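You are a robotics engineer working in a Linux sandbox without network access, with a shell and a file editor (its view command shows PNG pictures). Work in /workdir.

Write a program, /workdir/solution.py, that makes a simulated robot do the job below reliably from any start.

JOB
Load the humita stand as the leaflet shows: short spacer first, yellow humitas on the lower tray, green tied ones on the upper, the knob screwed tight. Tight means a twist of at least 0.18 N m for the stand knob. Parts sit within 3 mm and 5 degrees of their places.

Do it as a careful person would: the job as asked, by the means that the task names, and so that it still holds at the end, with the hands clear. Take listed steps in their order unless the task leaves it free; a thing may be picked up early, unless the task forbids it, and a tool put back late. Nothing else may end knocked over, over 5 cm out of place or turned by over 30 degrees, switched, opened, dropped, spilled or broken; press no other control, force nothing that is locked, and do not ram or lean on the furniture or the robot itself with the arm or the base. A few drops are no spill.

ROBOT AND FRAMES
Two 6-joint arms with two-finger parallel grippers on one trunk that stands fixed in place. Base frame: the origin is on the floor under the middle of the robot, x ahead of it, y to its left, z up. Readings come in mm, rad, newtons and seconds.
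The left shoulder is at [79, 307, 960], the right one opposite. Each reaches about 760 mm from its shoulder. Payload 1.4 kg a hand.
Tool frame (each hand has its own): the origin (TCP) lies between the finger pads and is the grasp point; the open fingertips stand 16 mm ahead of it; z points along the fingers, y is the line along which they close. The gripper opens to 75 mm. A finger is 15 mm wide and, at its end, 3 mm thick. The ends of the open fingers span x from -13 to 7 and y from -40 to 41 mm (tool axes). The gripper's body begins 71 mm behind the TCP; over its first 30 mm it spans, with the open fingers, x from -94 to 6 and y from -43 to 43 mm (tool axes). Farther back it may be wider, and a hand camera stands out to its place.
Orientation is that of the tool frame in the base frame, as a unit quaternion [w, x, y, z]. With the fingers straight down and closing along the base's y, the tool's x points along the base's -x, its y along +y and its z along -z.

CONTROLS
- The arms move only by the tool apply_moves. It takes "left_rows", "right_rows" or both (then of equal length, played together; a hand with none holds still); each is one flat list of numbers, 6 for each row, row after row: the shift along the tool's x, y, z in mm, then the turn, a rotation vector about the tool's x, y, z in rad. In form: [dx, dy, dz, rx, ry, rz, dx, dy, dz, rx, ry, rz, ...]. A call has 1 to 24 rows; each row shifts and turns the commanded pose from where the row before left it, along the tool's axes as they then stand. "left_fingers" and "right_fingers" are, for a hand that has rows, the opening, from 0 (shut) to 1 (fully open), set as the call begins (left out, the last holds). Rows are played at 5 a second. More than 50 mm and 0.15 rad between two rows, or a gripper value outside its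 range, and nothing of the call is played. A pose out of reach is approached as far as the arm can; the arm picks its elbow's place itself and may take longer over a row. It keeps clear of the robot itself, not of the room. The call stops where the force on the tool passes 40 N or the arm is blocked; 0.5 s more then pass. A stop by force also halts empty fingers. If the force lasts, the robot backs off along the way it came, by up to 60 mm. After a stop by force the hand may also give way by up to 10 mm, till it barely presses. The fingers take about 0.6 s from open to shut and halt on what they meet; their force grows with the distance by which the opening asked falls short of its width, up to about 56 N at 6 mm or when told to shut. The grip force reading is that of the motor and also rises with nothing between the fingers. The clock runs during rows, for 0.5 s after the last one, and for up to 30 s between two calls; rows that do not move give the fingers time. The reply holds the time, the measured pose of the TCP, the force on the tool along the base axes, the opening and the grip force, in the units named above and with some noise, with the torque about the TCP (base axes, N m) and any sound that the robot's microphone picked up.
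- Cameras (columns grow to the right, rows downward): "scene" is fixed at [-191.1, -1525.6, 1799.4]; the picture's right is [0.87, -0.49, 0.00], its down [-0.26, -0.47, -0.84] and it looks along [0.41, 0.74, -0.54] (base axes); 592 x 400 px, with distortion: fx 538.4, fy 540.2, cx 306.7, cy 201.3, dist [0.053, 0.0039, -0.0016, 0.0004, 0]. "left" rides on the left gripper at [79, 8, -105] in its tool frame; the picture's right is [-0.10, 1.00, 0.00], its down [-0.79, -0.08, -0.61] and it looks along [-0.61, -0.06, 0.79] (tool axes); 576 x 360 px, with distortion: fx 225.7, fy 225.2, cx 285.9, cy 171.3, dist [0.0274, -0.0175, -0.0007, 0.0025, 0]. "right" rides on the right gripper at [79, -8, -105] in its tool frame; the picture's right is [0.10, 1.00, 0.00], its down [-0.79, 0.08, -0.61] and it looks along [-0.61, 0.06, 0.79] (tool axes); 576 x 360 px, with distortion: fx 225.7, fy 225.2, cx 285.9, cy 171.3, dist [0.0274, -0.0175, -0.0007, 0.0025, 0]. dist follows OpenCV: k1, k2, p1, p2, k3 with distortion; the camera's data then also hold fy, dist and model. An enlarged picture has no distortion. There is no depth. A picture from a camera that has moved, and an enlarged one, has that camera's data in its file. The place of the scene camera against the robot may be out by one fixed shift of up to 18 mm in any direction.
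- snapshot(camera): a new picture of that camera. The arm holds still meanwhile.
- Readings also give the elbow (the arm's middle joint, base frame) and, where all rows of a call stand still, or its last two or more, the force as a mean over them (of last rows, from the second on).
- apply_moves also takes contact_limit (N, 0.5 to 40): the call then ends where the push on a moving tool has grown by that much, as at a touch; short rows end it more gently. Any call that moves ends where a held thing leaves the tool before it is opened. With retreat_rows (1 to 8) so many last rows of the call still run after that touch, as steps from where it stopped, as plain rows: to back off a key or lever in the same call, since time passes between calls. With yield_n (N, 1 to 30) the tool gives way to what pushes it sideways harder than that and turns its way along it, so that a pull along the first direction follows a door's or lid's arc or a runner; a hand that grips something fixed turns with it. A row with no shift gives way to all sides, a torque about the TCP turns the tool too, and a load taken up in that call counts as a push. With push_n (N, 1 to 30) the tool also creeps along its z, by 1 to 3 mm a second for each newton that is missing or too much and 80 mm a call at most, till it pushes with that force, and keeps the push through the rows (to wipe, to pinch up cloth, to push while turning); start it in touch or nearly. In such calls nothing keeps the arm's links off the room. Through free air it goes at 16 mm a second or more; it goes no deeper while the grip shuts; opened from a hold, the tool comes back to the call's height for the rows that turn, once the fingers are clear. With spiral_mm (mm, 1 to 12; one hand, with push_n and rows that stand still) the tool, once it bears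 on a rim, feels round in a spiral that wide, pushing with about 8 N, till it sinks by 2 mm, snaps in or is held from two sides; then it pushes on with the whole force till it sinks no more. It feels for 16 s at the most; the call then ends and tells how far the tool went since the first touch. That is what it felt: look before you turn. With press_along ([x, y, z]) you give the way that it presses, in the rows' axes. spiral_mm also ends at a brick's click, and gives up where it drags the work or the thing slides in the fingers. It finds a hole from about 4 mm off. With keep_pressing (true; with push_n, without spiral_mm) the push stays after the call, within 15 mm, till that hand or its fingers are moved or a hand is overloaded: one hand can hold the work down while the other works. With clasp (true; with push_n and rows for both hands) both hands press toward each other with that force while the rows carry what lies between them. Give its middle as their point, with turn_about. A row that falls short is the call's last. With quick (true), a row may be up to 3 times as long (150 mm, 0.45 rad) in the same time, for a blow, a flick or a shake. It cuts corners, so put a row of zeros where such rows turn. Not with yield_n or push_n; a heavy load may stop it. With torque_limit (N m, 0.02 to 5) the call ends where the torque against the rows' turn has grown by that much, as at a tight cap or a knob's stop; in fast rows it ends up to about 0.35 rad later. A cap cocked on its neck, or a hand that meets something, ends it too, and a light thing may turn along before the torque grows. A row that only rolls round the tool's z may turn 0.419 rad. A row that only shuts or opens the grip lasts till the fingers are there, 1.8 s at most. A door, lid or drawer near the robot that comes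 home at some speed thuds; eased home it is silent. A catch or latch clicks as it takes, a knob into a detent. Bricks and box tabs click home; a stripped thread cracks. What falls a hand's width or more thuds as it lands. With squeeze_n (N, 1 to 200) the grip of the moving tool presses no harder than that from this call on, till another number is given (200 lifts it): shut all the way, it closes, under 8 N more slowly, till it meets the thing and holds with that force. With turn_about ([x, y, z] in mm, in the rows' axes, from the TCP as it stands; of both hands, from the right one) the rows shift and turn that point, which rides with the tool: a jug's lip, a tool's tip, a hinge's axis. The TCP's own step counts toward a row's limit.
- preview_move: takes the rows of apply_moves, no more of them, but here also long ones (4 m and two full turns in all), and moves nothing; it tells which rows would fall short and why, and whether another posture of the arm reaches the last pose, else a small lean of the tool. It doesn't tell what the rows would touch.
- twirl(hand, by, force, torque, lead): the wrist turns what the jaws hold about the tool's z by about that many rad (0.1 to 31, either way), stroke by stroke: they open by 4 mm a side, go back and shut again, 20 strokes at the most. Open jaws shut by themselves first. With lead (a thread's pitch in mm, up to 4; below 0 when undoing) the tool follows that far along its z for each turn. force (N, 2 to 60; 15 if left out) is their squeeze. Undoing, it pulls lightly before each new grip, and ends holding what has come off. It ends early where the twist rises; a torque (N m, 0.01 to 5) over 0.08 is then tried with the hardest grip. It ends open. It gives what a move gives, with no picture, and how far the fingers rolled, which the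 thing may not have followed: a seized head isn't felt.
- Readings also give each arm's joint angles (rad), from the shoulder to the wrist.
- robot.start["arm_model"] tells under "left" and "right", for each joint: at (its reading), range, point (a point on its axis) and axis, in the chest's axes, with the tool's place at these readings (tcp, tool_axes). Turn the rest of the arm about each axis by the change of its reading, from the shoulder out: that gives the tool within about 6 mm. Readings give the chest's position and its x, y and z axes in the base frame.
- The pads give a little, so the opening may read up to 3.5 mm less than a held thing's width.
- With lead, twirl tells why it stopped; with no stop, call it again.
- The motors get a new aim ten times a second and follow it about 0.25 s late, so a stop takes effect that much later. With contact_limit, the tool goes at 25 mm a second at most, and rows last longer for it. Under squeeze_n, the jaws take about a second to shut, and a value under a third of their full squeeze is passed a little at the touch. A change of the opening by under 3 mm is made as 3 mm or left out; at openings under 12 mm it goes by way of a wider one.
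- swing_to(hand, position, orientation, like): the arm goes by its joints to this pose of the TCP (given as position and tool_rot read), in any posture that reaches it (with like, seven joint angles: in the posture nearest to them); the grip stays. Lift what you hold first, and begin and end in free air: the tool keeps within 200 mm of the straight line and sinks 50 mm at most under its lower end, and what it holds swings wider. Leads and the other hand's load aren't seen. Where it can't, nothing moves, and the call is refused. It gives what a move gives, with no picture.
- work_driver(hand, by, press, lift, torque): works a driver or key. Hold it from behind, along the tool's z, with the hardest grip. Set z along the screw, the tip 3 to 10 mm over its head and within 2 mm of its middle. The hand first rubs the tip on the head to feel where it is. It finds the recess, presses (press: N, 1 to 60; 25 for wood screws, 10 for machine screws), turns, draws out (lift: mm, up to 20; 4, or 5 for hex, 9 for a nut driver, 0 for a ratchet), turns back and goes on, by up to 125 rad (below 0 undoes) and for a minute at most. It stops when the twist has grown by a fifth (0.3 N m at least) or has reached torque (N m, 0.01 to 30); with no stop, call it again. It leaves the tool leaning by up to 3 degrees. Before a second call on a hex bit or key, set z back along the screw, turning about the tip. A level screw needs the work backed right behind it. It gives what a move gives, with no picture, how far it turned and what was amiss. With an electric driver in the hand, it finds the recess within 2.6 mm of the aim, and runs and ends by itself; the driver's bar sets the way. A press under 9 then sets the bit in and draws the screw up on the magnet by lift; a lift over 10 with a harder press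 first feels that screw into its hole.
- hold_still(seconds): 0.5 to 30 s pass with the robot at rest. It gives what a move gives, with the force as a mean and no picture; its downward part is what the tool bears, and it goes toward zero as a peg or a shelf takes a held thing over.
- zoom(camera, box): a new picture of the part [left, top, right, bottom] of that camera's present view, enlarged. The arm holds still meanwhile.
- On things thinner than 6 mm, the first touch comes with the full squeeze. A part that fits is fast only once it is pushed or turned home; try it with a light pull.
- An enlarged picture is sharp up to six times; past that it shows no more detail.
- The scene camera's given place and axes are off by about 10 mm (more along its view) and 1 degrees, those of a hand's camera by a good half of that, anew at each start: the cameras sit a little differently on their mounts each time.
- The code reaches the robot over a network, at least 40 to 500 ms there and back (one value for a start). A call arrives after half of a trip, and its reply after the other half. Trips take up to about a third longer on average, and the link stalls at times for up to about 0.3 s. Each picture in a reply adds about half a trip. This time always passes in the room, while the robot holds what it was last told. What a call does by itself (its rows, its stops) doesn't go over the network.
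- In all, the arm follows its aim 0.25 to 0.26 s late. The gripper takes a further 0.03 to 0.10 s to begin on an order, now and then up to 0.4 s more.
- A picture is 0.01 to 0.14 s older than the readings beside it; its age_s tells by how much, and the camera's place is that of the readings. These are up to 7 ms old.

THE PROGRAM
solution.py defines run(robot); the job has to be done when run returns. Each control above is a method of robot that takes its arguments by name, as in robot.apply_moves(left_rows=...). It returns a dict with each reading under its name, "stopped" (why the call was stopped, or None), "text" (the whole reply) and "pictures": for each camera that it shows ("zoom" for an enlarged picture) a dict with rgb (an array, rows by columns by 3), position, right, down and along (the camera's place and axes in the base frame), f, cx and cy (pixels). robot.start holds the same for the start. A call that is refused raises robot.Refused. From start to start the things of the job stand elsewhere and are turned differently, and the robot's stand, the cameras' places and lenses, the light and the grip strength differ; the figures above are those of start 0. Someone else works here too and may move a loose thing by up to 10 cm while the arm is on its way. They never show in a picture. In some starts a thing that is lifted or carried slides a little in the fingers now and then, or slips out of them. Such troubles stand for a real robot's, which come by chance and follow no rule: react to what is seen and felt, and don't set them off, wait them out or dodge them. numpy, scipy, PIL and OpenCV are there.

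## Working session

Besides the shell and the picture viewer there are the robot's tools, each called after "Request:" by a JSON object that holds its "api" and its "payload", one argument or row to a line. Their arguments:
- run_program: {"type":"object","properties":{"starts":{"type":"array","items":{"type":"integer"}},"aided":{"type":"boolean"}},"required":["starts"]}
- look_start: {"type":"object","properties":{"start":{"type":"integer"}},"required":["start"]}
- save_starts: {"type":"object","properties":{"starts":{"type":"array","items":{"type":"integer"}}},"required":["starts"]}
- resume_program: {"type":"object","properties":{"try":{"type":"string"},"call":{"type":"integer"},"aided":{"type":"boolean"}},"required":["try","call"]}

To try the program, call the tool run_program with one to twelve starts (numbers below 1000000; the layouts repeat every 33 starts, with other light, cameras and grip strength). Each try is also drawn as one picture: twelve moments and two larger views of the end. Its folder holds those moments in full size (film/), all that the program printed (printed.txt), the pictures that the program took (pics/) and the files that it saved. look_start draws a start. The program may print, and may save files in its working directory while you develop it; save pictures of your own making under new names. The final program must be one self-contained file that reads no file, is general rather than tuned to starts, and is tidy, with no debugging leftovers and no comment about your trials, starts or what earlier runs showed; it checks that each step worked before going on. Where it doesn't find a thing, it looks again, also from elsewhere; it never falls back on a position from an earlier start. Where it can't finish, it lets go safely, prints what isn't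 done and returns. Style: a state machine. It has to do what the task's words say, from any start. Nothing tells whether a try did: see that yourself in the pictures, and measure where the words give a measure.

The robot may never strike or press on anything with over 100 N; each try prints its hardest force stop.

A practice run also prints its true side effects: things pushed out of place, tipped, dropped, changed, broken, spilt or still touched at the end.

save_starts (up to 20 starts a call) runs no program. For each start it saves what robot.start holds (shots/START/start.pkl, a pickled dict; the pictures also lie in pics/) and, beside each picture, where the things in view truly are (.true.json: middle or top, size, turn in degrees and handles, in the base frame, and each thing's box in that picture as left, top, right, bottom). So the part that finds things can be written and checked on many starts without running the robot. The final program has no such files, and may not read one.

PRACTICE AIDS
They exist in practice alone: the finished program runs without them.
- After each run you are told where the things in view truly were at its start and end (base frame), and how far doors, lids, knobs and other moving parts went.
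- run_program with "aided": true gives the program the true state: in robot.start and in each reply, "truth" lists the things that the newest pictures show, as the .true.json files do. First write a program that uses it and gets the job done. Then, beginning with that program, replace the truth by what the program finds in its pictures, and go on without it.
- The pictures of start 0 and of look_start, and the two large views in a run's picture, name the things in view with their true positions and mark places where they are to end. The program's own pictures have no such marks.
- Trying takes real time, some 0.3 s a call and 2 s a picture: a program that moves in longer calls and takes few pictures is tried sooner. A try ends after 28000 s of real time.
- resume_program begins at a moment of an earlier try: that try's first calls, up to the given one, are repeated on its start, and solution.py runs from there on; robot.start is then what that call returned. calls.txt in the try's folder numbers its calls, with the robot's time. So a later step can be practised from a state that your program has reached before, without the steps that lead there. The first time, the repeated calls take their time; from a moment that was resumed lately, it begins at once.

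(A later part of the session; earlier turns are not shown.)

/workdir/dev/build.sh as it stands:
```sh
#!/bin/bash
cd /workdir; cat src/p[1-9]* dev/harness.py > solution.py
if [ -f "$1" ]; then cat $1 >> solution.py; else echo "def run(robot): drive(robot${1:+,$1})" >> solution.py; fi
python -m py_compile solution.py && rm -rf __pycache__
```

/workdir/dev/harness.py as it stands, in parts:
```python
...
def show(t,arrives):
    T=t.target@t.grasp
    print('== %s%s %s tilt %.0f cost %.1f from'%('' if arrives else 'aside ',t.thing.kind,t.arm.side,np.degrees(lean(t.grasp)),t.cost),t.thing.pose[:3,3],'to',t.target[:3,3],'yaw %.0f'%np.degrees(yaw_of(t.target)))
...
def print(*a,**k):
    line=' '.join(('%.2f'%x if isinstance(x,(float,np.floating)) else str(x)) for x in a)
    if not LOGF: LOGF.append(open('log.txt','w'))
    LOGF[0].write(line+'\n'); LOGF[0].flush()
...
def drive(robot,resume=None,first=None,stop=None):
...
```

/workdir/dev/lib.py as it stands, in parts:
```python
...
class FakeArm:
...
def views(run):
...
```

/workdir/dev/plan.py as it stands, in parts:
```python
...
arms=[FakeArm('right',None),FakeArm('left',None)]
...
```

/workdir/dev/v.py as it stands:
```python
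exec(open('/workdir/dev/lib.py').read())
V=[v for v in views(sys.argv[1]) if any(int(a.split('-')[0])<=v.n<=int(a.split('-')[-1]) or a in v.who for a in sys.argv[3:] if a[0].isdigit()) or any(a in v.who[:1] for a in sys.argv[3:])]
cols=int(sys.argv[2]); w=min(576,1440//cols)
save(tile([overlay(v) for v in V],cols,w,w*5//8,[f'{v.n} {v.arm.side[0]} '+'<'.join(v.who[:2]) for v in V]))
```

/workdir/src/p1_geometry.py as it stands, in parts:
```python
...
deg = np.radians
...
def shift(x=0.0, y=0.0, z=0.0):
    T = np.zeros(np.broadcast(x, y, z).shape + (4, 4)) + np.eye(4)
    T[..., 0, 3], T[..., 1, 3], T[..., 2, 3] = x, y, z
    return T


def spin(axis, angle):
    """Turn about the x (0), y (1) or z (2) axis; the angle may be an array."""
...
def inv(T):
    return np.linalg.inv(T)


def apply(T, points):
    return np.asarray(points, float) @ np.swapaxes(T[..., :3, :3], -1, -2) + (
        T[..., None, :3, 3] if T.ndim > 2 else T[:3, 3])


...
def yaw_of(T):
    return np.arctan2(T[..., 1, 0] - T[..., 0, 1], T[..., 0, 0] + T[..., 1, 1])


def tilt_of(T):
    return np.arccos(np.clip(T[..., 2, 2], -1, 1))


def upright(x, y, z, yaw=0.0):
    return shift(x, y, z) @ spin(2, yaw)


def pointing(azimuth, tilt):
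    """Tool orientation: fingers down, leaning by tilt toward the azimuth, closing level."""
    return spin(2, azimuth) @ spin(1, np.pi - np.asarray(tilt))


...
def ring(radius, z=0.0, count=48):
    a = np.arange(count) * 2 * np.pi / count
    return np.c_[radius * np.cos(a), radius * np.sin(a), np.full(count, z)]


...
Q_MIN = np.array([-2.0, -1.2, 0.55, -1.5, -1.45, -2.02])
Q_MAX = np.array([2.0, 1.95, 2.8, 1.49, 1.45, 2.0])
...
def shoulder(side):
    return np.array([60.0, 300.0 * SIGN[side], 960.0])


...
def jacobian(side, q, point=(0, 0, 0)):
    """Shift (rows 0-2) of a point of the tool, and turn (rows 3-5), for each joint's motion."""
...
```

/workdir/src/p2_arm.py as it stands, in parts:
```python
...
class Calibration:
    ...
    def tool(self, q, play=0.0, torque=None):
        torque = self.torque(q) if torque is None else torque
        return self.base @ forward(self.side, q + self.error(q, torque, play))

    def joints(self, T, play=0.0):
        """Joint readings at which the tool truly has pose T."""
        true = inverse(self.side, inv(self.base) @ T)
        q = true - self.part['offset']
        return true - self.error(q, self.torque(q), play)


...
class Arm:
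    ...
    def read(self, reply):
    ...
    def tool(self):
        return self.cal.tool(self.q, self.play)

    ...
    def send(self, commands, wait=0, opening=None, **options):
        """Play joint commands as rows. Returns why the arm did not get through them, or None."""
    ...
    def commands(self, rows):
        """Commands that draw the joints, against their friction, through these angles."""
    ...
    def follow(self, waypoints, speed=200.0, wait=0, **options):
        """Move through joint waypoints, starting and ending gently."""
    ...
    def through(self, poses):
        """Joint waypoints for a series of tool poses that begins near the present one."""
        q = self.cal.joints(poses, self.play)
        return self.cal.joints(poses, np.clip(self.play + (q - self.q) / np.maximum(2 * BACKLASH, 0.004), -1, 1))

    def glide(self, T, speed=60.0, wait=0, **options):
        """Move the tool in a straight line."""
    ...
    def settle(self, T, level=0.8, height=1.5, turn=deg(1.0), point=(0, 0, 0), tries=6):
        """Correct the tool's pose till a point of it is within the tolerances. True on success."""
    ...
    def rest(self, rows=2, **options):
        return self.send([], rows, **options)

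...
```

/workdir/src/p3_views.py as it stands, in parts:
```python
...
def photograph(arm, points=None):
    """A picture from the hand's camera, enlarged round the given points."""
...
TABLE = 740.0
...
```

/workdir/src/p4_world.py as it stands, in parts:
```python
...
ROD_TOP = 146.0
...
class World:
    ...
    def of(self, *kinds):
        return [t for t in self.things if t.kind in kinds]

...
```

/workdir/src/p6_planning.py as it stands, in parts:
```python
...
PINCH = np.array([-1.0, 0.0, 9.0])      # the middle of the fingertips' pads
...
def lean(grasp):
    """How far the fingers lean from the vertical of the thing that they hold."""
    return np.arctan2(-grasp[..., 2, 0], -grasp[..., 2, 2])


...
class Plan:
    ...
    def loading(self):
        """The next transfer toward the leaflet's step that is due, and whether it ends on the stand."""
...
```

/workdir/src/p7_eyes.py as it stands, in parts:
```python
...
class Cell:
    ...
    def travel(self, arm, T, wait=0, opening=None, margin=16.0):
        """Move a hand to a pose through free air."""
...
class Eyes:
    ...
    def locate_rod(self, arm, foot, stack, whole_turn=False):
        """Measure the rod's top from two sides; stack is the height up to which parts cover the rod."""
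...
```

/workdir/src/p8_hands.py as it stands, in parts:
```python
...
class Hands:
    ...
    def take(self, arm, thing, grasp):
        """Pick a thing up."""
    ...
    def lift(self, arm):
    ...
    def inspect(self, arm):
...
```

```bash
cd /workdir; cat $(ls -d runs/* | tail -1)/log.txt;  python dev/v.py $(ls runs | tail -1) 4 340-500
```

```text
#### call 309 t=0 load
== tray right tilt 40 cost 0.0 from [ 532.5 -331.   740.3] to [ 503.9 -119.4  842. ] yaw 68
rod [ 0.2 -0.  -0. ] 0.45 73.68
 hover [-0.7 -1.2  0. ]
 at grasp True [ 0.5 -0.7 -1.3] [0.3 0.3 0.1]
 width 26.40 56.90
 in hand 132 [ 0.8 -0.2  0.4] [-0.8 -2.1 -0.6]
 in hand 135 [ 0.   0.2 -0.3] [0.  0.  0.1]
 over rod True [ 0.4 -0.3 -0.1] [ 6.1  1.3 -3.9]
  down 134 [-2.1 -0.9 -1.4] [-0.6  0.7 -0.2] [ 1.   0.5 -1.1]
  down 118 [-0.4 -0.3 -1.5] [-0.5  0.3  0.1] [ 1.8  1.2 -1.1]
  down 104 [ 0.  -0.1 -0.5] [-0.5  0.6  0. ] [0.3 0.9 0.6]
   [335 apply_moves] {'right hand out of reach, approached as far as the arm can': "row 1 (row 1: the arm can't take that pose from this posture; short by 0.0 mm and 0.052 rad)"}
 released None []
#### call 337 t=624 load
== green humita right tilt 35 cost 0.4 from [ 344.9 -254.8  746.2] to [ 573.4 -146.5  845.3] yaw 69
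tray 131 (array([-0.1, -1. ,  0.8]), array([-0. ,  0. ,  0.1]))
 hover [-0.8 -0.3  0.3]
 at grasp True [-0.9  0.1  0.2] [ 0. -0. -0.]
 width 43.40 5.70
 at put (True, True) [-0.  -0.2  4.9]
 released None []
#### call 358 t=661 load
== green humita right tilt 35 cost 0.4 from [ 301.5 -514.   740.1] to [532.  -50.4 846.1] yaw -21
tray 94 (array([ 0.3,  0.6, -0.4]), array([ 2. ,  0. , -0.1]))
 hover [-2.7 -1.2  0.3]
 at grasp True [ 0.3 -0.8 -0.5] [0.2 0.1 0.1]
 width 43.20 6.80
 at put (True, True) [-0.4 -0.7  3.4]
 released None []
#### call 380 t=702 load
== green humita right tilt 5 cost 0.1 from [ 282.9 -373.4  745.7] to [ 477.4 -188.7  845.7] yaw 159
tray 159 (array([-0.6,  0.6,  0.1]), array([2.2, 1.8, 0.1]))
 hover [ 0.2 -1.7  0.1]
 at grasp True [ 0.5 -0.6  0.1] [ 0.1 -0.   0.3]
 width 43.40 6.00
 at put (False, True) [-1.   0.2  3. ]
 released None []
#### call 403 t=741 load
== green humita left tilt 45 cost 0.7 from [ 341.4 -121.4  745.9] to [434.3 -92.7 845.8] yaw 69
tray 122 (array([ 0.4, -0.4, -0.5]), array([ 0.1, -0.2, -0. ]))
 hover [-1.2  3.8 -0.9]
 at grasp False [-0.1 -4.8 -0.9] [1.1 0.2 0.1]
 width 43.40 6.80
 at put (True, False) [-0.3 -0.9  5.7]
 released None []
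#### call 431 t=789 load
#### end call 431 t=789
```

View /workdir/dev/s.png

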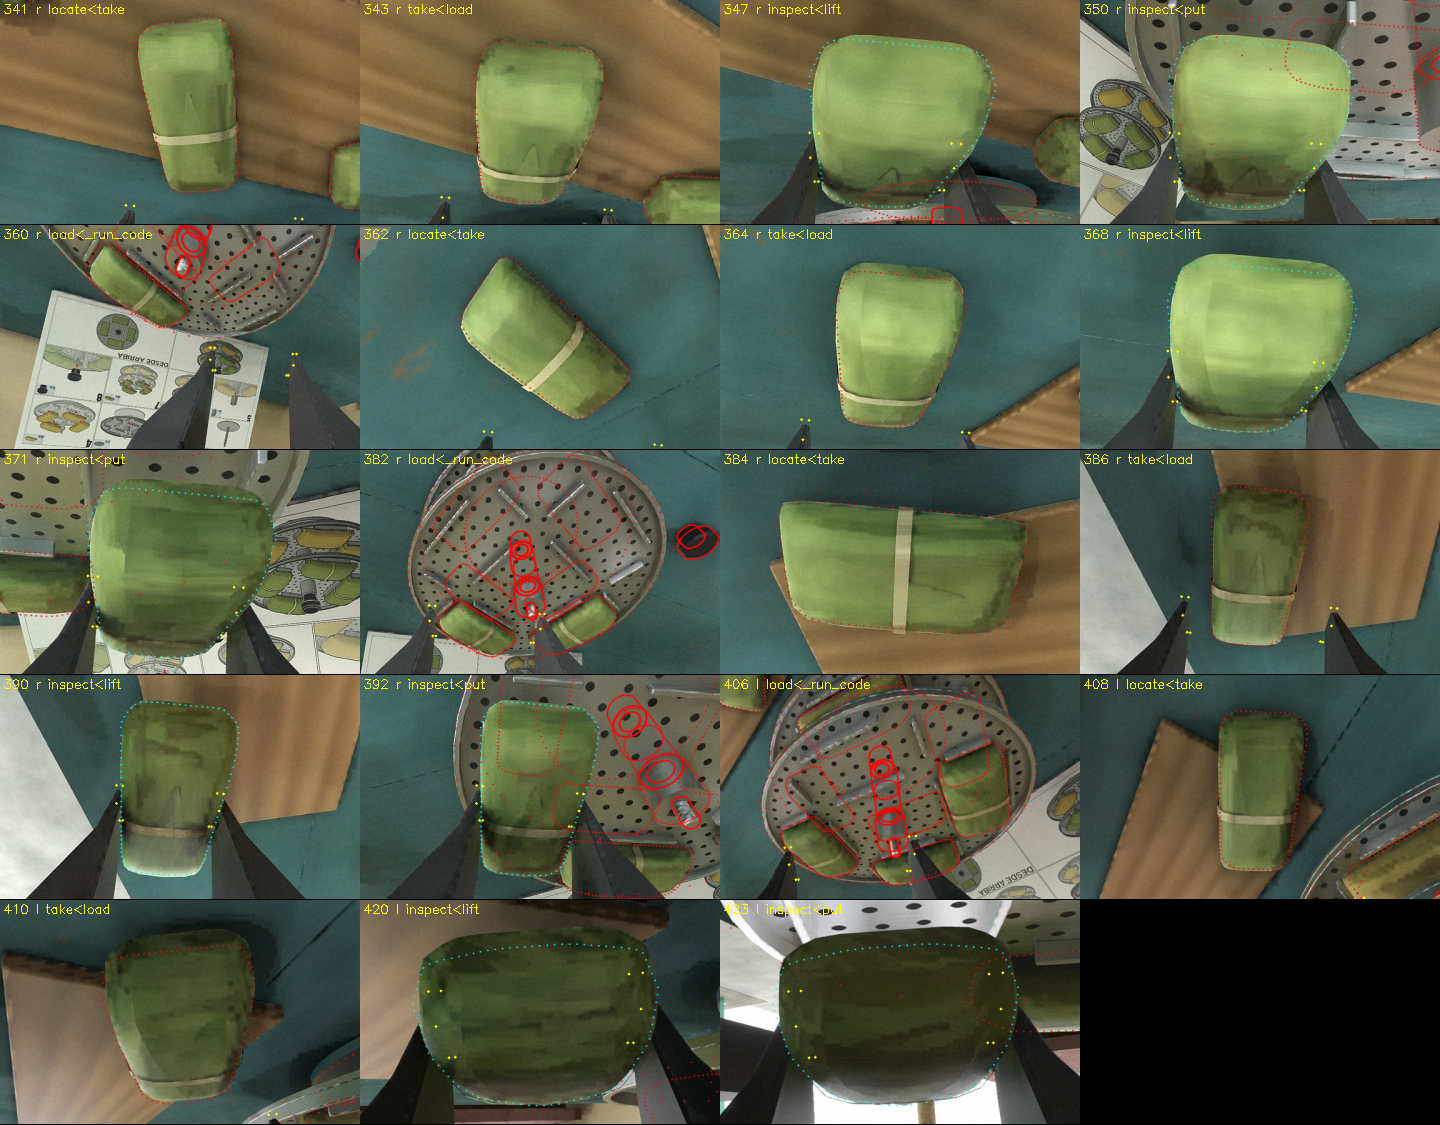

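```bash
cd /workdir; cat > dev/a21.py <<'EOF'
exec(open('/workdir/dev/lib.py').read())
arm=FakeArm('right',None)
az=deg(np.arange(-180,180,3.))
for r in (370,420,460,490,520,550,580,610):
    out=[]
    for t in range(-15,50,5):
        T=shift(60+r,-300,740+160)@pointing(az,deg(t))@shift(*-PINCH)
        q=arm.cal.joints(T); ok=(np.delete(np.minimum(q-Q_MIN,Q_MAX-q),2,-1).min(-1)>0.08)&(q[:,2]>0.65)
        out.append('%d:%d'%(t,ok.sum()*3))
    print(r,' '.join(out))
EOF
python dev/a21.py
```

```text
370 -15:141 -10:180 -5:237 0:234 5:228 10:225 15:219 20:213 25:207 30:201 35:195 40:189 45:183
420 -15:96 -10:111 -5:138 0:231 5:228 10:225 15:219 20:213 25:207 30:195 35:189 40:183 45:177
460 -15:63 -10:66 -5:69 0:84 5:228 10:213 15:195 20:183 25:183 30:177 35:177 40:171 45:171
490 -15:45 -10:36 -5:27 0:0 5:0 10:0 15:147 20:153 25:159 30:159 35:159 40:159 45:159
520 -15:18 -10:6 -5:0 0:0 5:0 10:0 15:0 20:87 25:123 30:135 35:141 40:147 45:147
550 -15:0 -10:0 -5:0 0:0 5:0 10:0 15:0 20:0 25:51 30:93 35:111 40:123 45:129
580 -15:0 -10:0 -5:0 0:0 5:0 10:0 15:0 20:0 25:0 30:15 35:75 40:93 45:105
610 -15:0 -10:0 -5:0 0:0 5:0 10:0 15:0 20:0 25:0 30:0 35:0 40:57 45:81
```

```bash
cd /workdir; cat > dev/x.py <<'EOF'
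def knob_grasp(azimuth,tilt):
    return shift(z=15+7*np.cos(tilt)+8*np.sin(tilt))@pointing(azimuth,tilt)@shift(*-PINCH)
def stroke(arm,K,tilt):
    b=np.arctan2(*(K[:3,3]-shoulder(arm.side))[1::-1]); az=b-yaw_of(K)+deg(np.arange(120,-121,-4.))
    q=arm.cal.joints(K@knob_grasp(az,tilt)); ok=(np.delete(np.minimum(q-Q_MIN,Q_MAX-q),2,-1).min(-1)>0.1)&(q[:,2]>0.7)
    return az[ok]
def first(job):
    W=job.world; H=job.hands; foot,=W.of('foot')
    transfer,arrives=job.plan.loading(); show(transfer,arrives)
    arm,knob=transfer.arm,transfer.thing
    job.eyes.locate_rod(arm,foot,132)
    H.take(arm,knob,transfer.grasp); H.lift(arm)
    tilt=lean(knob.grasp)
    K=upright(*foot.xy,TABLE+ROD_TOP+5); az=stroke(arm,K,tilt); print('range',np.degrees(az[[0,-1]]),np.degrees(tilt))
    a0=np.arctan2(-knob.grasp[0,1],knob.grasp[1,1]); G=spin(2,-a0)@knob.grasp; print(G[:3,3],knob_grasp(0,tilt)[:3,3])
    T=K@spin(2,az[0])@G
    job.cell.travel(arm,shift(z=6)@T,wait=2); H.inspect(arm)
    mouth=inv(G)[:3,3]
    arm.glide(T,30,wait=1); print(arm.settle(T,level=.6,height=2,turn=deg(.7),point=mouth))
    def where(tag):
        P=arm.tool@inv(G); print(tag,P[:3,3]-(*foot.xy,TABLE),'tilt %.1f yaw %.1f'%(np.degrees(tilt_of(P)),np.degrees(yaw_of(P))),'w',arm.width,'F',arm.force,'M',(arm.moment*100),'lag',arm.lag*1000)
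        return P
    def pic(): photograph(arm,apply(K@shift(z=TABLE-K[2,3]),np.vstack([ring(25,120),ring(25,185)])))
    where('over'); pic()
    arm.glide(shift(z=-12)@T,15,wait=2); where('down'); pic()
    arm.push=np.array([0,0,-2.]); arm.glide(shift(z=-12)@T,15,wait=2); P=where('push'); pic()
    z=P[2,3]
    for n in range(6):
        K=upright(*foot.xy,z)
        for part in np.array_split(az[1:],3):
            arm.follow(arm.through(K@spin(2,part)@G),150); P=where(' turn')
        pic()
        z=P[2,3]; K=upright(*foot.xy,z)
        arm.push=np.zeros(3); arm.glide(K@spin(2,az[-1])@G,wait=1)
        arm.rest(2,opening=56); arm.held=None; arm.weight=0
        arm.follow(arm.through(K@spin(2,az[::-1][1:])@G),250,wait=2); where('back'); knob.pose=K; pic()
        arm.rest(2,opening=0,squeeze_n=20); where('grip')
        arm.push=np.array([0,0,-1.])
    arm.push=np.zeros(3); arm.glide(K@spin(2,az[0])@G,wait=1); arm.rest(2,opening=56)
def run(robot): drive(robot,'022_start22/ck_0431.pkl',first)
EOF
dev/build.sh dev/x.py
```

```text
(no output)
```

Request:
{"api": "resume_program", "payload": {
  "try": "022_start22",
  "call": 431,
  "aided": true
}}

```text
start 22: the program ran to its end; ended at 962 s after 89 calls; force stops 0; side effects: none; picture: runs/023_start22/film.png
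truly, at the start (base frame, mm): steamer stand foot middle [548.0, -72.0, 813.0], turned 150.0 degrees; short spacer middle [254.0, -23.0, 751.0], turned 80.0 degrees; steamer tray middle [527.0, 245.0, 755.0], turned -94.0 degrees; cheese humita middle [295.0, 71.0, 758.0], turned -159.0 degrees; cheese humita middle [312.0, 156.0, 758.0], turned -4.0 degrees; cheese humita middle [266.0, 251.0, 758.0], turned -79.0 degrees; cheese humita middle [353.0, 452.0, 752.0], turned 68.0 degrees; long spacer middle [416.0, 0.0, 758.0], turned 42.0 degrees; steamer tray middle [536.0, -333.0, 755.0], turned -89.0 degrees; sweet humita middle [346.0, -123.0, 758.0], turned -64.0 degrees; sweet humita middle [349.0, -256.0, 758.0], turned -160.0 degrees; sweet humita middle [304.0, -515.0, 752.0], turned 12.0 degrees; sweet humita middle [286.0, -374.0, 758.0], turned 73.0 degrees; stand knob middle [431.0, 75.0, 756.0], turned -166.0 degrees; cheese humita board middle [312.0, 195.0, 743.0], turned -90.0 degrees; sweet humita board middle [333.0, -270.0, 743.0], turned -91.0 degrees
truly, at the end (base frame, mm): steamer stand foot middle [510.0, -123.0, 813.0], turned 159.0 degrees; steamer tray middle [510.0, -124.0, 791.0], turned -113.0 degrees; cheese humita middle [480.0, -192.0, 791.0], turned 156.0 degrees; cheese humita middle [578.0, -152.0, 791.0], turned -113.0 degrees; steamer tray middle [511.0, -123.0, 857.0], turned -23.0 degrees; sweet humita middle [439.0, -93.0, 857.0], turned -113.0 degrees; sweet humita middle [580.0, -152.0, 857.0], turned -114.0 degrees; sweet humita middle [539.0, -55.0, 857.0], turned -23.0 degrees; sweet humita middle [480.0, -191.0, 857.0], turned 157.0 degrees; stand knob middle [510.0, -123.0, 893.0], turned 144.0 degrees; sweet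 humita board middle [333.0, -270.0, 743.0], turned -91.0 degrees; leaflet middle [823.0, -78.0, 873.0], turned -79.0 degrees; cheese humita board middle [312.0, 195.0, 743.0], turned -90.0 degrees
```

```bash
cd /workdir; cat $(ls -d runs/* | tail -1)/log.txt;  python dev/v.py $(ls runs | tail -1) 4 340-700
```

```text
== knob right tilt 25 cost 0.0 from [427.1  77.3 739.8] to [ 504.1 -119.4  872. ] yaw -21
rod [ 1.1 -1.5  0.3] -6.44 27.64
 hover [-2.7  2.9 -0. ]
 at grasp True [ 0.  -0.   0.1] [-0.6  0.4  0.1]
 width 34.50 27.50
range [ 89.9 -46.1] 24.56
[-4.8 -0.1 32.7] [-4.7  0.  32.5]
True
over [  0.5   0.3 150.9] tilt 0.2 yaw 90.1 w 34.50 F [10.   2.8  1.5] M [-10.   3.  -6.] lag [  3.1 -29.6  24.  -20.6 -15.9 -10.5]
down [ -0.2   0.3 139.2] tilt 0.3 yaw 90.0 w 34.50 F [10.9  2.9  1.2] M [ 9. 19. 10.] lag [  4.5 -24.4  13.1 -10.1  18.1   9.5]
push [  0.9   0.5 140.1] tilt 0.3 yaw 90.0 w 34.50 F [ 2.3  0.8 -1.4] M [5. 5. 6.] lag [  4.7 -39.   -9.8 -14.2  14.2  11.5]
 turn [  0.3   0.4 138.4] tilt 0.2 yaw 43.1 w 34.50 F [8.  2.5 1.8] M [ 0. -1. 10.] lag [  7.1 -24.8  11.8  -8.6  21.6  30.4]
 turn [  1.1   0.3 139. ] tilt 0.2 yaw -1.4 w 34.50 F [-9.3 -3.9 -1.3] M [ 14. -17.   9.] lag [  7.7  14.7 -10.2  15.2  19.2  22.1]
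 turn [  1.3   0.  139.1] tilt 0.4 yaw -45.3 w 34.50 F [-8.7 -5.9 -0.8] M [ 9. 16.  7.] lag [  9.2  20.8 -12.4  17.8  20.   28.3]
back [ -0.1  -0.3 139. ] tilt 0.2 yaw 89.8 w 55.50 F [-11.6  -2.4  -3.1] M [-5. -8. -3.] lag [ -5.2  21.5  -8.1   5.8 -14.8 -13.2]
grip [  0.7  -0.3 138.9] tilt 0.1 yaw 89.9 w 34.80 F [-11.8  -1.6  -0.6] M [-10. -11.  -4.] lag [ -4.4  19.4  -5.1   5.9 -14.  -10.1]
 turn [ -0.8  -0.3 137.9] tilt 0.4 yaw 42.8 w 34.80 F [8.6 2.1 2. ] M [ 5.  2. 11.] lag [  5.  -28.9  22.4 -23.   13.9  25.4]
 turn [ -0.5   0.2 137.3] tilt 0.1 yaw -1.0 w 34.80 F [-8.  -5.  -0.1] M [ 1.  8. 10.] lag [  5.3  24.  -24.   22.2  17.6  28.1]
 turn [  0.6   0.6 138.3] tilt 0.1 yaw -45.2 w 34.80 F [-8.4 -4.7  0.4] M [ 7. 13.  7.] lag [  5.   24.7 -18.4  20.4  15.5  27.3]
back [ -1.   -1.1 137.4] tilt 0.2 yaw 89.9 w 55.80 F [-11.7  -2.9  -3. ] M [-4. -3. -5.] lag [ -4.   29.  -24.9  14.2 -14.5 -10.2]
grip [  0.6  -1.  137.2] tilt 0.1 yaw 90.0 w 34.80 F [-5.7 -1.   0.1] M [-8. -5. -8.] lag [ -3.1  24.4 -17.5  13.4 -13.8  -6.1]
 turn [ -1.4  -1.1 136.5] tilt 0.5 yaw 42.9 w 34.80 F [8.9 2.8 2.6] M [-1. -2.  8.] lag [  6.3 -28.2  19.2 -23.   15.1  28.4]
 turn [ -1.4  -0.1 135.7] tilt 0.4 yaw -1.0 w 34.80 F [-8.9 -4.4 -0.2] M [ 4. -4. 13.] lag [  5.9  20.5 -19.9  15.6  19.3  28.2]
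 turn [ -0.    1.3 136.8] tilt 0.3 yaw -45.0 w 34.80 F [-9.9 -5.9 -0.4] M [ 7. 11. 13.] lag [  5.1  29.4 -29.6  28.6  18.9  28.4]
back [ -0.4  -1.  135.6] tilt 0.2 yaw 89.5 w 55.80 F [-12.6  -2.5  -3. ] M [ -8. -10.  -4.] lag [ -3.7  28.9 -26.1  18.7 -14.6 -17.1]
grip [  0.7  -1.  135.4] tilt 0.1 yaw 89.7 w 34.80 F [-9.7 -2.4  0.4] M [-3. -8. -8.] lag [ -3.2  24.5 -19.   16.5 -14.8 -13.1]
 turn [ -1.2  -0.9 134.6] tilt 0.1 yaw 42.8 w 34.80 F [7.8 1.1 2.1] M [ 6. -3. 12.] lag [  6.3 -20.7   3.2  -7.   15.1  25.3]
 turn [ -0.8  -0.1 134.6] tilt 0.2 yaw -0.7 w 34.80 F [-7.9 -3.7  0. ] M [-8.  3. 13.] lag [  6.2  23.4 -26.4  23.1  20.3  33.2]
 turn [ -0.1   1.3 135. ] tilt 0.2 yaw -45.3 w 34.80 F [-9.7 -6.4  0.8] M [ 2.  0. 10.] lag [  3.9  25.  -22.6  22.1  17.2  23.4]
back [ -2.   -0.8 133.8] tilt 0.3 yaw 89.6 w 55.80 F [-11.2  -3.4  -3.1] M [-6. -6. -6.] lag [ -5.8  35.5 -37.8  22.2 -16.5 -17.2]
grip [ -0.3  -0.1 134. ] tilt 0.2 yaw 89.9 w 34.90 F [-3.1 -0.8 -0.1] M [ -9.  -7. -10.] lag [ -5.3  32.  -31.4  25.8 -13.7 -10.2]
 turn [ -0.6   0.  133.1] tilt 0.2 yaw 43.0 w 34.90 F [8.5 2.4 1.4] M [ 5. -8. 10.] lag [  4.7 -24.    9.9 -10.   15.   28.4]
 turn [  0.   -0.4 132.6] tilt 0.5 yaw -0.8 w 34.90 F [-6.  -3.  -0.4] M [-11.   3.  11.] lag [  4.7  32.7 -44.4  44.6  13.9  33.1]
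 turn [  0.9   0.4 133.5] tilt 0.4 yaw -44.9 w 34.90 F [-8.3 -5.5  0.1] M [-11.  23.  12.] lag [  4.7  39.5 -49.2  46.2  12.3  32.4]
back [ -1.2  -0.7 133.1] tilt 0.3 yaw 89.5 w 55.90 F [-11.2  -1.7  -3.4] M [-4. -4. -6.] lag [ -5.9  35.8 -35.3  22.9 -17.2 -18. ]
grip [  0.7  -0.6 133.4] tilt 0.2 yaw 90.0 w 34.90 F [-6.1 -0.4 -0.1] M [-6. -9. -6.] lag [ -3.1  26.2 -17.5  14.  -11.8  -6.1]
 turn [ -1.   -0.3 132. ] tilt 0.3 yaw 42.3 w 34.90 F [7.7 2.  2.3] M [-2. 10. 11.] lag [  4.9 -14.   -6.5   3.6  12.   16.4]
 turn [ -0.2   0.4 132.7] tilt 0.2 yaw -1.0 w 34.90 F [-6.1 -4.4 -0.3] M [-3.  2.  8.] lag [  4.6  26.8 -25.6  24.3  15.9  28.1]
 turn [  0.4   0.8 132.6] tilt 0.4 yaw -45.4 w 34.90 F [-7.6 -4.7  0.5] M [-13.  21.  12.] lag [  2.8  35.1 -38.9  34.8  10.7  21.4]
back [ -1.6  -1.1 131.4] tilt 0.3 yaw 89.6 w 55.90 F [-12.3  -2.2  -3.3] M [-8. -8. -8.] lag [ -3.9  30.4 -28.8  16.  -13.5 -15.2]
grip [ -0.4  -1.2 131.1] tilt 0.1 yaw 89.9 w 34.90 F [-5.  -0.4  0.4] M [-7. -7. -3.] lag [ -3.1  31.9 -31.9  23.9 -14.8  -8. ]
#### end call 520 t=962
```

View /workdir/dev/s.png

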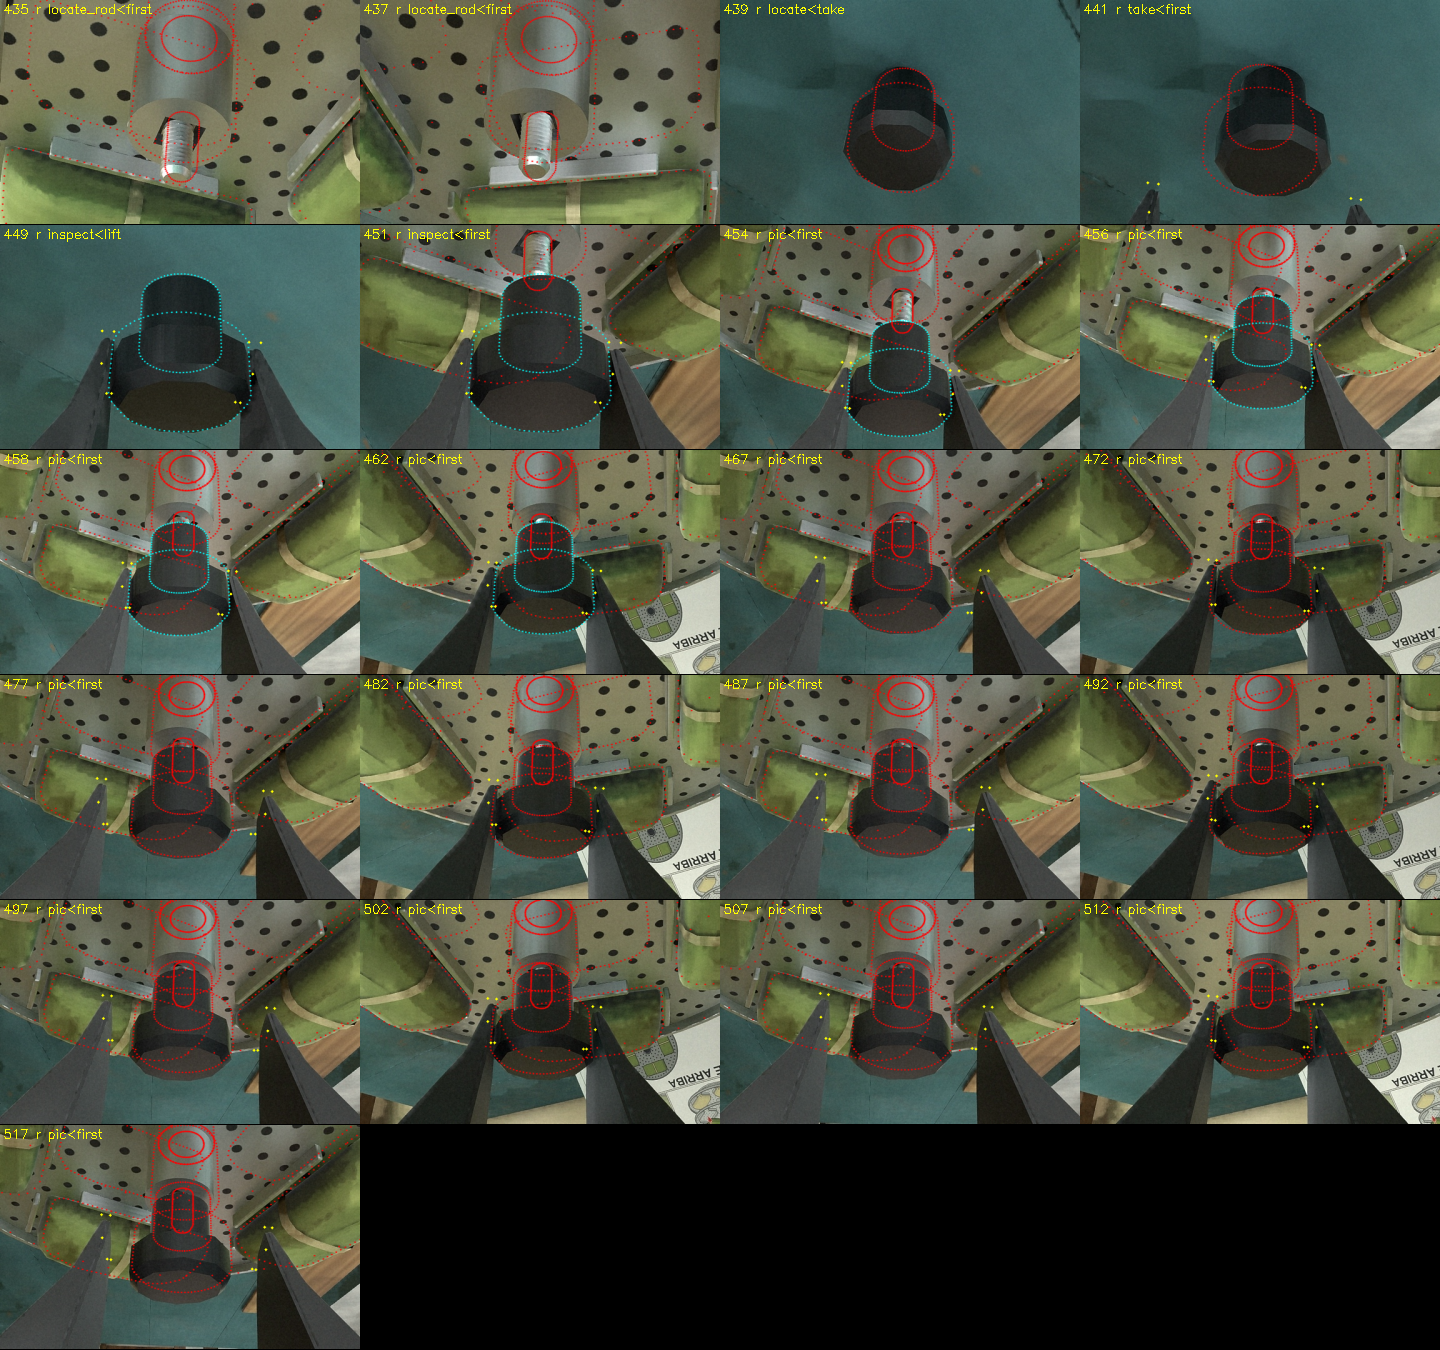

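```bash
cd /workdir; cat > dev/x.py <<'EOF'
def knob_grasp(azimuth,tilt):
    return shift(z=15+7*np.cos(tilt)+8*np.sin(tilt))@pointing(azimuth,tilt)@shift(*-PINCH)
def stroke(arm,K,tilt):
    b=np.arctan2(*(K[:3,3]-shoulder(arm.side))[1::-1]); az=b-yaw_of(K)+deg(np.arange(120,-121,-4.))
    q=arm.cal.joints(K@knob_grasp(az,tilt)); ok=(np.delete(np.minimum(q-Q_MIN,Q_MAX-q),2,-1).min(-1)>0.1)&(q[:,2]>0.7)
    return az[ok]
def first(job):
    W=job.world; H=job.hands; foot,=W.of('foot'); knob,=W.of('knob'); arm=job.arms[0]; tilt=deg(25)
    G=knob_grasp(0,tilt); z=TABLE+136.5
    K=upright(*foot.xy,z); az=stroke(arm,K,tilt)
    def where(tag):
        P=arm.tool@inv(G); J=jacobian(arm.side,arm.q); 
        print(tag,P[:3,3]-(*foot.xy,TABLE),'yaw %.1f'%(np.degrees(yaw_of(P))),'w',arm.width,'F',arm.force,'M',(arm.moment*100),'lag',arm.lag*1000,arm.reply['stopped'] or '')
        return P
    def pic(): knob.pose=K; photograph(arm,apply(K@shift(z=TABLE-K[2,3]),np.vstack([ring(25,120),ring(25,185)])))
    arm.glide(K@spin(2,az[0])@G,wait=1)
    for n in range(13):
        arm.rest(1,opening=0,squeeze_n=20)
        tight=False
        if n<8:
            arm.follow(arm.through(K@spin(2,az[1:])@G),200,torque_limit=0.3); where('turn %d'%n)
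        else:
            for part in np.array_split(az[1:],len(az)//3):
                arm.send(arm.commands(arm.cal.joints(K@spin(2,part)@G))[-1]); where(' step %d %.0f'%(n,np.degrees(part[-1])))
                if abs(arm.moment[2])>.45: tight=True; break
        if tight:
            arm.rest(4); where('rest'); pic()
            arm.glide(arm.tool,wait=2); where('relaxed'); arm.rest(2,opening=56); pic(); break
        z-=1.25*(az[0]-az[-1])/2/np.pi; K=upright(*foot.xy,max(z,TABLE+132))
        arm.rest(1,opening=50)
        arm.follow(arm.through(K@spin(2,az[::-1][1:])@G),300,wait=1)
        if n>6: pic()
    arm.glide(shift(z=40)@arm.tool)
def run(robot): drive(robot,'023_start22/end_0520.pkl',first)
EOF
dev/build.sh dev/x.py
```

```text
(no output)
```

Request:
{"api": "resume_program", "payload": {
  "try": "023_start22",
  "call": 520,
  "aided": true
}}

```text
start 22: the program ran to its end; ended at 1149 s after 76 calls; force stops 0; side effects: none; picture: runs/024_start22/film.png
truly, at the start (base frame, mm): steamer stand foot middle [548.0, -72.0, 813.0], turned 150.0 degrees; short spacer middle [254.0, -23.0, 751.0], turned 80.0 degrees; steamer tray middle [527.0, 245.0, 755.0], turned -94.0 degrees; cheese humita middle [295.0, 71.0, 758.0], turned -159.0 degrees; cheese humita middle [312.0, 156.0, 758.0], turned -4.0 degrees; cheese humita middle [266.0, 251.0, 758.0], turned -79.0 degrees; cheese humita middle [353.0, 452.0, 752.0], turned 68.0 degrees; long spacer middle [416.0, 0.0, 758.0], turned 42.0 degrees; steamer tray middle [536.0, -333.0, 755.0], turned -89.0 degrees; sweet humita middle [346.0, -123.0, 758.0], turned -64.0 degrees; sweet humita middle [349.0, -256.0, 758.0], turned -160.0 degrees; sweet humita middle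 [304.0, -515.0, 752.0], turned 12.0 degrees; sweet humita middle [286.0, -374.0, 758.0], turned 73.0 degrees; stand knob middle [431.0, 75.0, 756.0], turned -166.0 degrees; cheese humita board middle [312.0, 195.0, 743.0], turned -90.0 degrees; sweet humita board middle [333.0, -270.0, 743.0], turned -91.0 degrees
truly, at the end (base frame, mm): steamer stand foot middle [510.0, -124.0, 813.0], turned 158.0 degrees; steamer tray middle [510.0, -124.0, 791.0], turned -114.0 degrees; cheese humita middle [480.0, -193.0, 791.0], turned 161.0 degrees; cheese humita middle [441.0, -94.0, 791.0], turned 67.0 degrees; cheese humita middle [578.0, -151.0, 791.0], turned -114.0 degrees; cheese humita middle [539.0, -55.0, 791.0], turned -22.0 degrees; steamer tray middle [510.0, -124.0, 857.0], turned -24.0 degrees; sweet humita middle [440.0, -94.0, 857.0], turned -114.0 degrees; sweet humita middle [579.0, -155.0, 857.0], turned -118.0 degrees; sweet humita middle [540.0, -56.0, 857.0], turned -23.0 degrees; sweet humita middle [481.0, -194.0, 857.0], turned 160.0 degrees; stand knob middle [510.0, -124.0, 888.0], turned -165.0 degrees; sweet humita board middle [333.0, -270.0, 743.0], turned -91.0 degrees; leaflet middle [823.0, -78.0, 873.0], turned -79.0 degrees; cheese humita board middle [312.0, 195.0, 743.0], turned -90.0 degrees
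```

```bash
cd /workdir; cat $(ls -d runs/* | tail -1)/log.txt; tail -42 $(ls -d runs/* | tail -1)/calls.txt | head -12
```

```text
turn 0 [  1.    0.5 135.7] yaw -48.9 w 34.90 F [-9.  -6.4 -2.1] M [-9. 19.  9.] lag [  5.2  37.6 -41.8  36.5  13.8  32.3] 
turn 1 [  0.5   1.1 134.5] yaw -49.2 w 34.90 F [-8.5 -5.  -3.7] M [-10.  21.  14.] lag [  4.   43.  -54.   47.1  13.8  25.4] 
turn 2 [  0.5   1.1 134.4] yaw -48.7 w 34.80 F [-8.1 -6.  -1.6] M [-9. 26. 13.] lag [  3.   39.6 -48.8  43.1  12.1  34.3] 
turn 3 [  0.5   1.3 134. ] yaw -48.8 w 34.90 F [-8.7 -5.6 -2.3] M [-5. 19.  9.] lag [  3.6  36.7 -40.5  38.2  14.   32.2] 
turn 4 [  0.5   1.2 132.8] yaw -48.7 w 34.90 F [-9.1 -5.4 -2.4] M [-9. 25. 11.] lag [  4.4  36.7 -42.8  40.7  15.7  34.3] 
turn 5 [ -0.1   1.3 132. ] yaw -49.2 w 34.80 F [-8.5 -6.4  0.1] M [-14.  21.  13.] lag [  3.9  30.8 -32.8  29.7  15.8  25.3] 
turn 6 [  0.6   0.8 131.4] yaw -48.9 w 34.90 F [-9.  -6.3 -1.5] M [-8. 22.  9.] lag [  4.4  32.8 -37.3  36.2  13.7  32.3] 
turn 7 [  1.    0.6 130.6] yaw -49.4 w 34.90 F [-8.7 -5.4 -2.4] M [-4. 10.  6.] lag [  4.7  26.6 -27.2  28.1  11.9  22.1] 
 step 8 82 [ -0.5  -0.9 130.4] yaw 83.8 w 34.80 F [10.2  2.2  1. ] M [ 4. 15.  9.] lag [  7.6 -17.6  -5.1  -2.5  24.1  48.5] 
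 step 8 70 [ -0.6  -0.9 130.7] yaw 71.9 w 34.80 F [10.1  2.1  0.6] M [  4. -11.  10.] lag [  6.2 -19.7   1.6  -7.2  22.6  47.7] 
 step 8 58 [ -0.6  -0.8 130.3] yaw 60.0 w 34.80 F [8.6 2.4 0. ] M [ -1. -12.   9.] lag [  5.4 -21.1   3.5  -7.3  22.3  47.2] 
 step 8 46 [ -0.9  -0.7 130.3] yaw 48.0 w 34.80 F [9.2 1.9 0.3] M [-3. 14.  8.] lag [  5.  -20.    2.3  -6.   23.1  45.9] 
 step 8 34 [ -1.   -0.4 130.4] yaw 35.6 w 34.80 F [8.2 1.8 0.8] M [ 2.  9. 13.] lag [  3.4 -20.7   4.6  -6.2  19.2  38.5] 
 step 8 22 [ -0.8  -0.4 130.2] yaw 23.3 w 34.80 F [9.3 2.5 0.8] M [-12.   3.   7.] lag [  2.8 -21.1   4.6  -5.5  16.1  32.1] 
 step 8 10 [  0.1  -0.1 130.6] yaw 11.8 w 34.80 F [-5.  -2.9  0.1] M [-6.  1. 12.] lag [  3.5  28.  -32.6  31.   20.4  40.6] 
 step 8 -2 [  0.    0.3 130.8] yaw -0.2 w 34.80 F [-6.9 -4.2  0. ] M [ 1.  3. 11.] lag [  2.5  30.7 -37.5  36.6  19.3  40.9] 
 step 8 -14 [ -0.1   0.4 130.6] yaw -12.2 w 34.80 F [-7.6 -4.3  0. ] M [-7.  5. 10.] lag [  1.9  35.5 -46.7  45.4  17.8  41.2] 
 step 8 -26 [  0.2   0.6 130.8] yaw -24.0 w 34.80 F [-8.5 -4.8  0.5] M [-5. 10. 13.] lag [  3.6  34.5 -43.   43.2  21.8  46. ] 
 step 8 -38 [  0.4   0.7 130.9] yaw -36.1 w 34.80 F [-7.9 -4.8  0.2] M [-16.  13.  10.] lag [  3.9  38.8 -49.2  48.3  21.1  46.2] 
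 step 8 -50 [  0.6   1.1 130.8] yaw -48.4 w 34.80 F [-9.2 -5.7  1.4] M [8. 9. 6.] lag [  3.9  34.2 -38.9  38.8  24.1  42.5] 
 step 9 82 [ -0.7  -1.2 129.4] yaw 83.9 w 35.10 F [10.7  2.4  0.1] M [11. 10.  9.] lag [  7.9 -21.7   0.5  -8.4  23.9  50.6] 
 step 9 70 [ -1.   -1.  129.2] yaw 71.6 w 34.90 F [10.6  1.8 -0.2] M [11. 11.  8.] lag [  6.4 -18.2  -5.2  -1.4  22.5  42.8] 
 step 9 58 [ -1.   -1.  129.2] yaw 59.8 w 35.10 F [9.9 1.8 1.8] M [ 1. -7.  6.] lag [  5.9 -19.5  -1.4  -3.9  22.5  44.2] 
 step 9 46 [ -1.2  -1.1 129.3] yaw 48.0 w 34.90 F [10.1  2.2  0.4] M [-7.  6. 12.] lag [  5.4 -17.5  -3.6  -1.5  23.   45.9] 
 step 9 34 [ -1.   -1.2 129.2] yaw 35.9 w 35.10 F [ 7.9  2.3 -0.6] M [-1. -1. 13.] lag [  5.3 -20.    0.9  -3.6  22.2  45.5] 
 step 9 22 [ -1.2  -0.8 129. ] yaw 24.1 w 34.90 F [9.9 4.  0.4] M [-4. 15. 13.] lag [  4.6 -21.1   2.3  -5.   23.2  46.1] 
 step 9 10 [ -0.9  -0.6 129.1] yaw 12.3 w 34.90 F [-7.7 -5.4  0.4] M [ 5.  4. 24.] lag [  5.1  28.8 -36.6  30.8  26.2  49.7] 
 step 9 -2 [ -1.4  -0.4 129.2] yaw 0.9 w 34.90 F [-7.2 -5.9 -0.3] M [13.  0. 38.] lag [  4.7  28.1 -35.6  30.9  29.3  59.9] 
 step 9 -14 [ -2.6   0.2 129.5] yaw -10.5 w 34.90 F [-8.8 -4.5 -0.2] M [ 9.  0. 42.] lag [  2.3  30.6 -37.9  31.7  29.6  71.2] 
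 step 9 -26 [ -3.    0.8 129.5] yaw -22.1 w 35.10 F [-8.7 -4.9  0.3] M [12.  3. 57.] lag [  1.8  35.6 -45.9  40.   31.3  79.1] 
rest [ -3.2   1.  129.3] yaw -23.9 w 34.90 F [-8.7 -5.3  0.4] M [ 3.  7. 45.] lag [ -0.2  34.3 -44.3  33.2  21.3  44.1] 
relaxed [ -3.2   0.9 129.4] yaw -24.1 w 34.90 F [-7.8 -4.7 -0.5] M [-2.  9. 38.] lag [ -0.6  33.5 -42.7  31.2  19.4  41. ] 
#### end call 596 t=1149
555 1080.6 s apply_moves
556 1086.1 s apply_moves
557 1088.1 s apply_moves
558 1093.0 s apply_moves
559 1096.8 s apply_moves
560 1097.9 s apply_moves
561 1103.6 s apply_moves
562 1103.9 s zoom
563 1106.3 s apply_moves
564 1107.4 s apply_moves
565 1108.5 s apply_moves
566 1109.7 s apply_moves
```

```bash
cd /workdir; cat > dev/tt.py <<'EOF'
exec(open('/workdir/dev/lib.py').read())
for v in views(sys.argv[1]):
    if len(sys.argv)>2 and not any(int(a.split('-')[0])<=v.n<=int(a.split('-')[-1]) for a in sys.argv[2:]): continue
    print(v.n,v.who[0],' | '.join('%s %s %s %s'%(t['name'].split()[0][:3]+t['name'].split()[-1][:2],','.join('%g'%c for c in t['centre']),'%g'%t['yaw'],t.get('tilt') or '') for t in v.truth or [] if 'board' not in t['name'] and 'leaf' not in t['name']))
EOF
python dev/tt.py 024; python - <<'EOF'
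exec(open('/workdir/dev/lib.py').read())
V=views('024'); print([t for t in V[-1].truth if 'knob' in t['name']])
EOF
python dev/v.py 024 2 1-999
```

```text
562 pic stefo 510,-123,813 159  | stetr 510,-124,791 -113  | chehu 480,-192,791 156  | chehu 441,-94,791 67  | chehu 578,-153,791 -113  | chehu 539,-54,791 -21  | stetr 511,-123,857 -23  | swehu 439,-93,857 -113  | swehu 580,-152,857 -114  | swehu 539,-55,857 -23  | swehu 480,-191,857 157  | stakn 510,-123,889 80 
579 pic stefo 510,-123,813 159  | stetr 510,-124,791 -113  | chehu 480,-192,791 156  | chehu 441,-94,791 67  | chehu 578,-153,791 -113  | chehu 539,-54,791 -21  | stetr 511,-123,857 -23  | swehu 439,-93,857 -113  | swehu 580,-152,857 -114  | swehu 539,-55,857 -23  | swehu 480,-191,857 157  | stakn 510,-123,889 -63 
592 pic stefo 510,-124,813 158  | stetr 510,-124,791 -114  | chehu 480,-193,791 161  | chehu 441,-94,791 67  | chehu 578,-151,791 -114  | chehu 539,-55,791 -22  | stetr 510,-124,857 -24  | swehu 440,-94,857 -114  | swehu 579,-155,857 -118  | swehu 540,-56,857 -23  | swehu 481,-194,857 160  | stakn 510,-124,888 -165 
595 pic stefo 510,-124,813 158  | stetr 510,-124,791 -114  | chehu 480,-193,791 161  | chehu 441,-94,791 67  | chehu 578,-151,791 -114  | chehu 539,-55,791 -22  | stetr 510,-124,857 -24  | swehu 440,-94,857 -114  | swehu 579,-155,857 -118  | swehu 540,-56,857 -23  | swehu 481,-194,857 160  | stakn 510,-124,888 -165 
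[{'name': 'stand knob', 'centre': [510.0, -124.0, 888.0], 'size': [36.0, 36.0, 33.0], 'yaw': -165.0, 'tilt': 0, 'foot_top_z': [872.0, 905.0]}]
```

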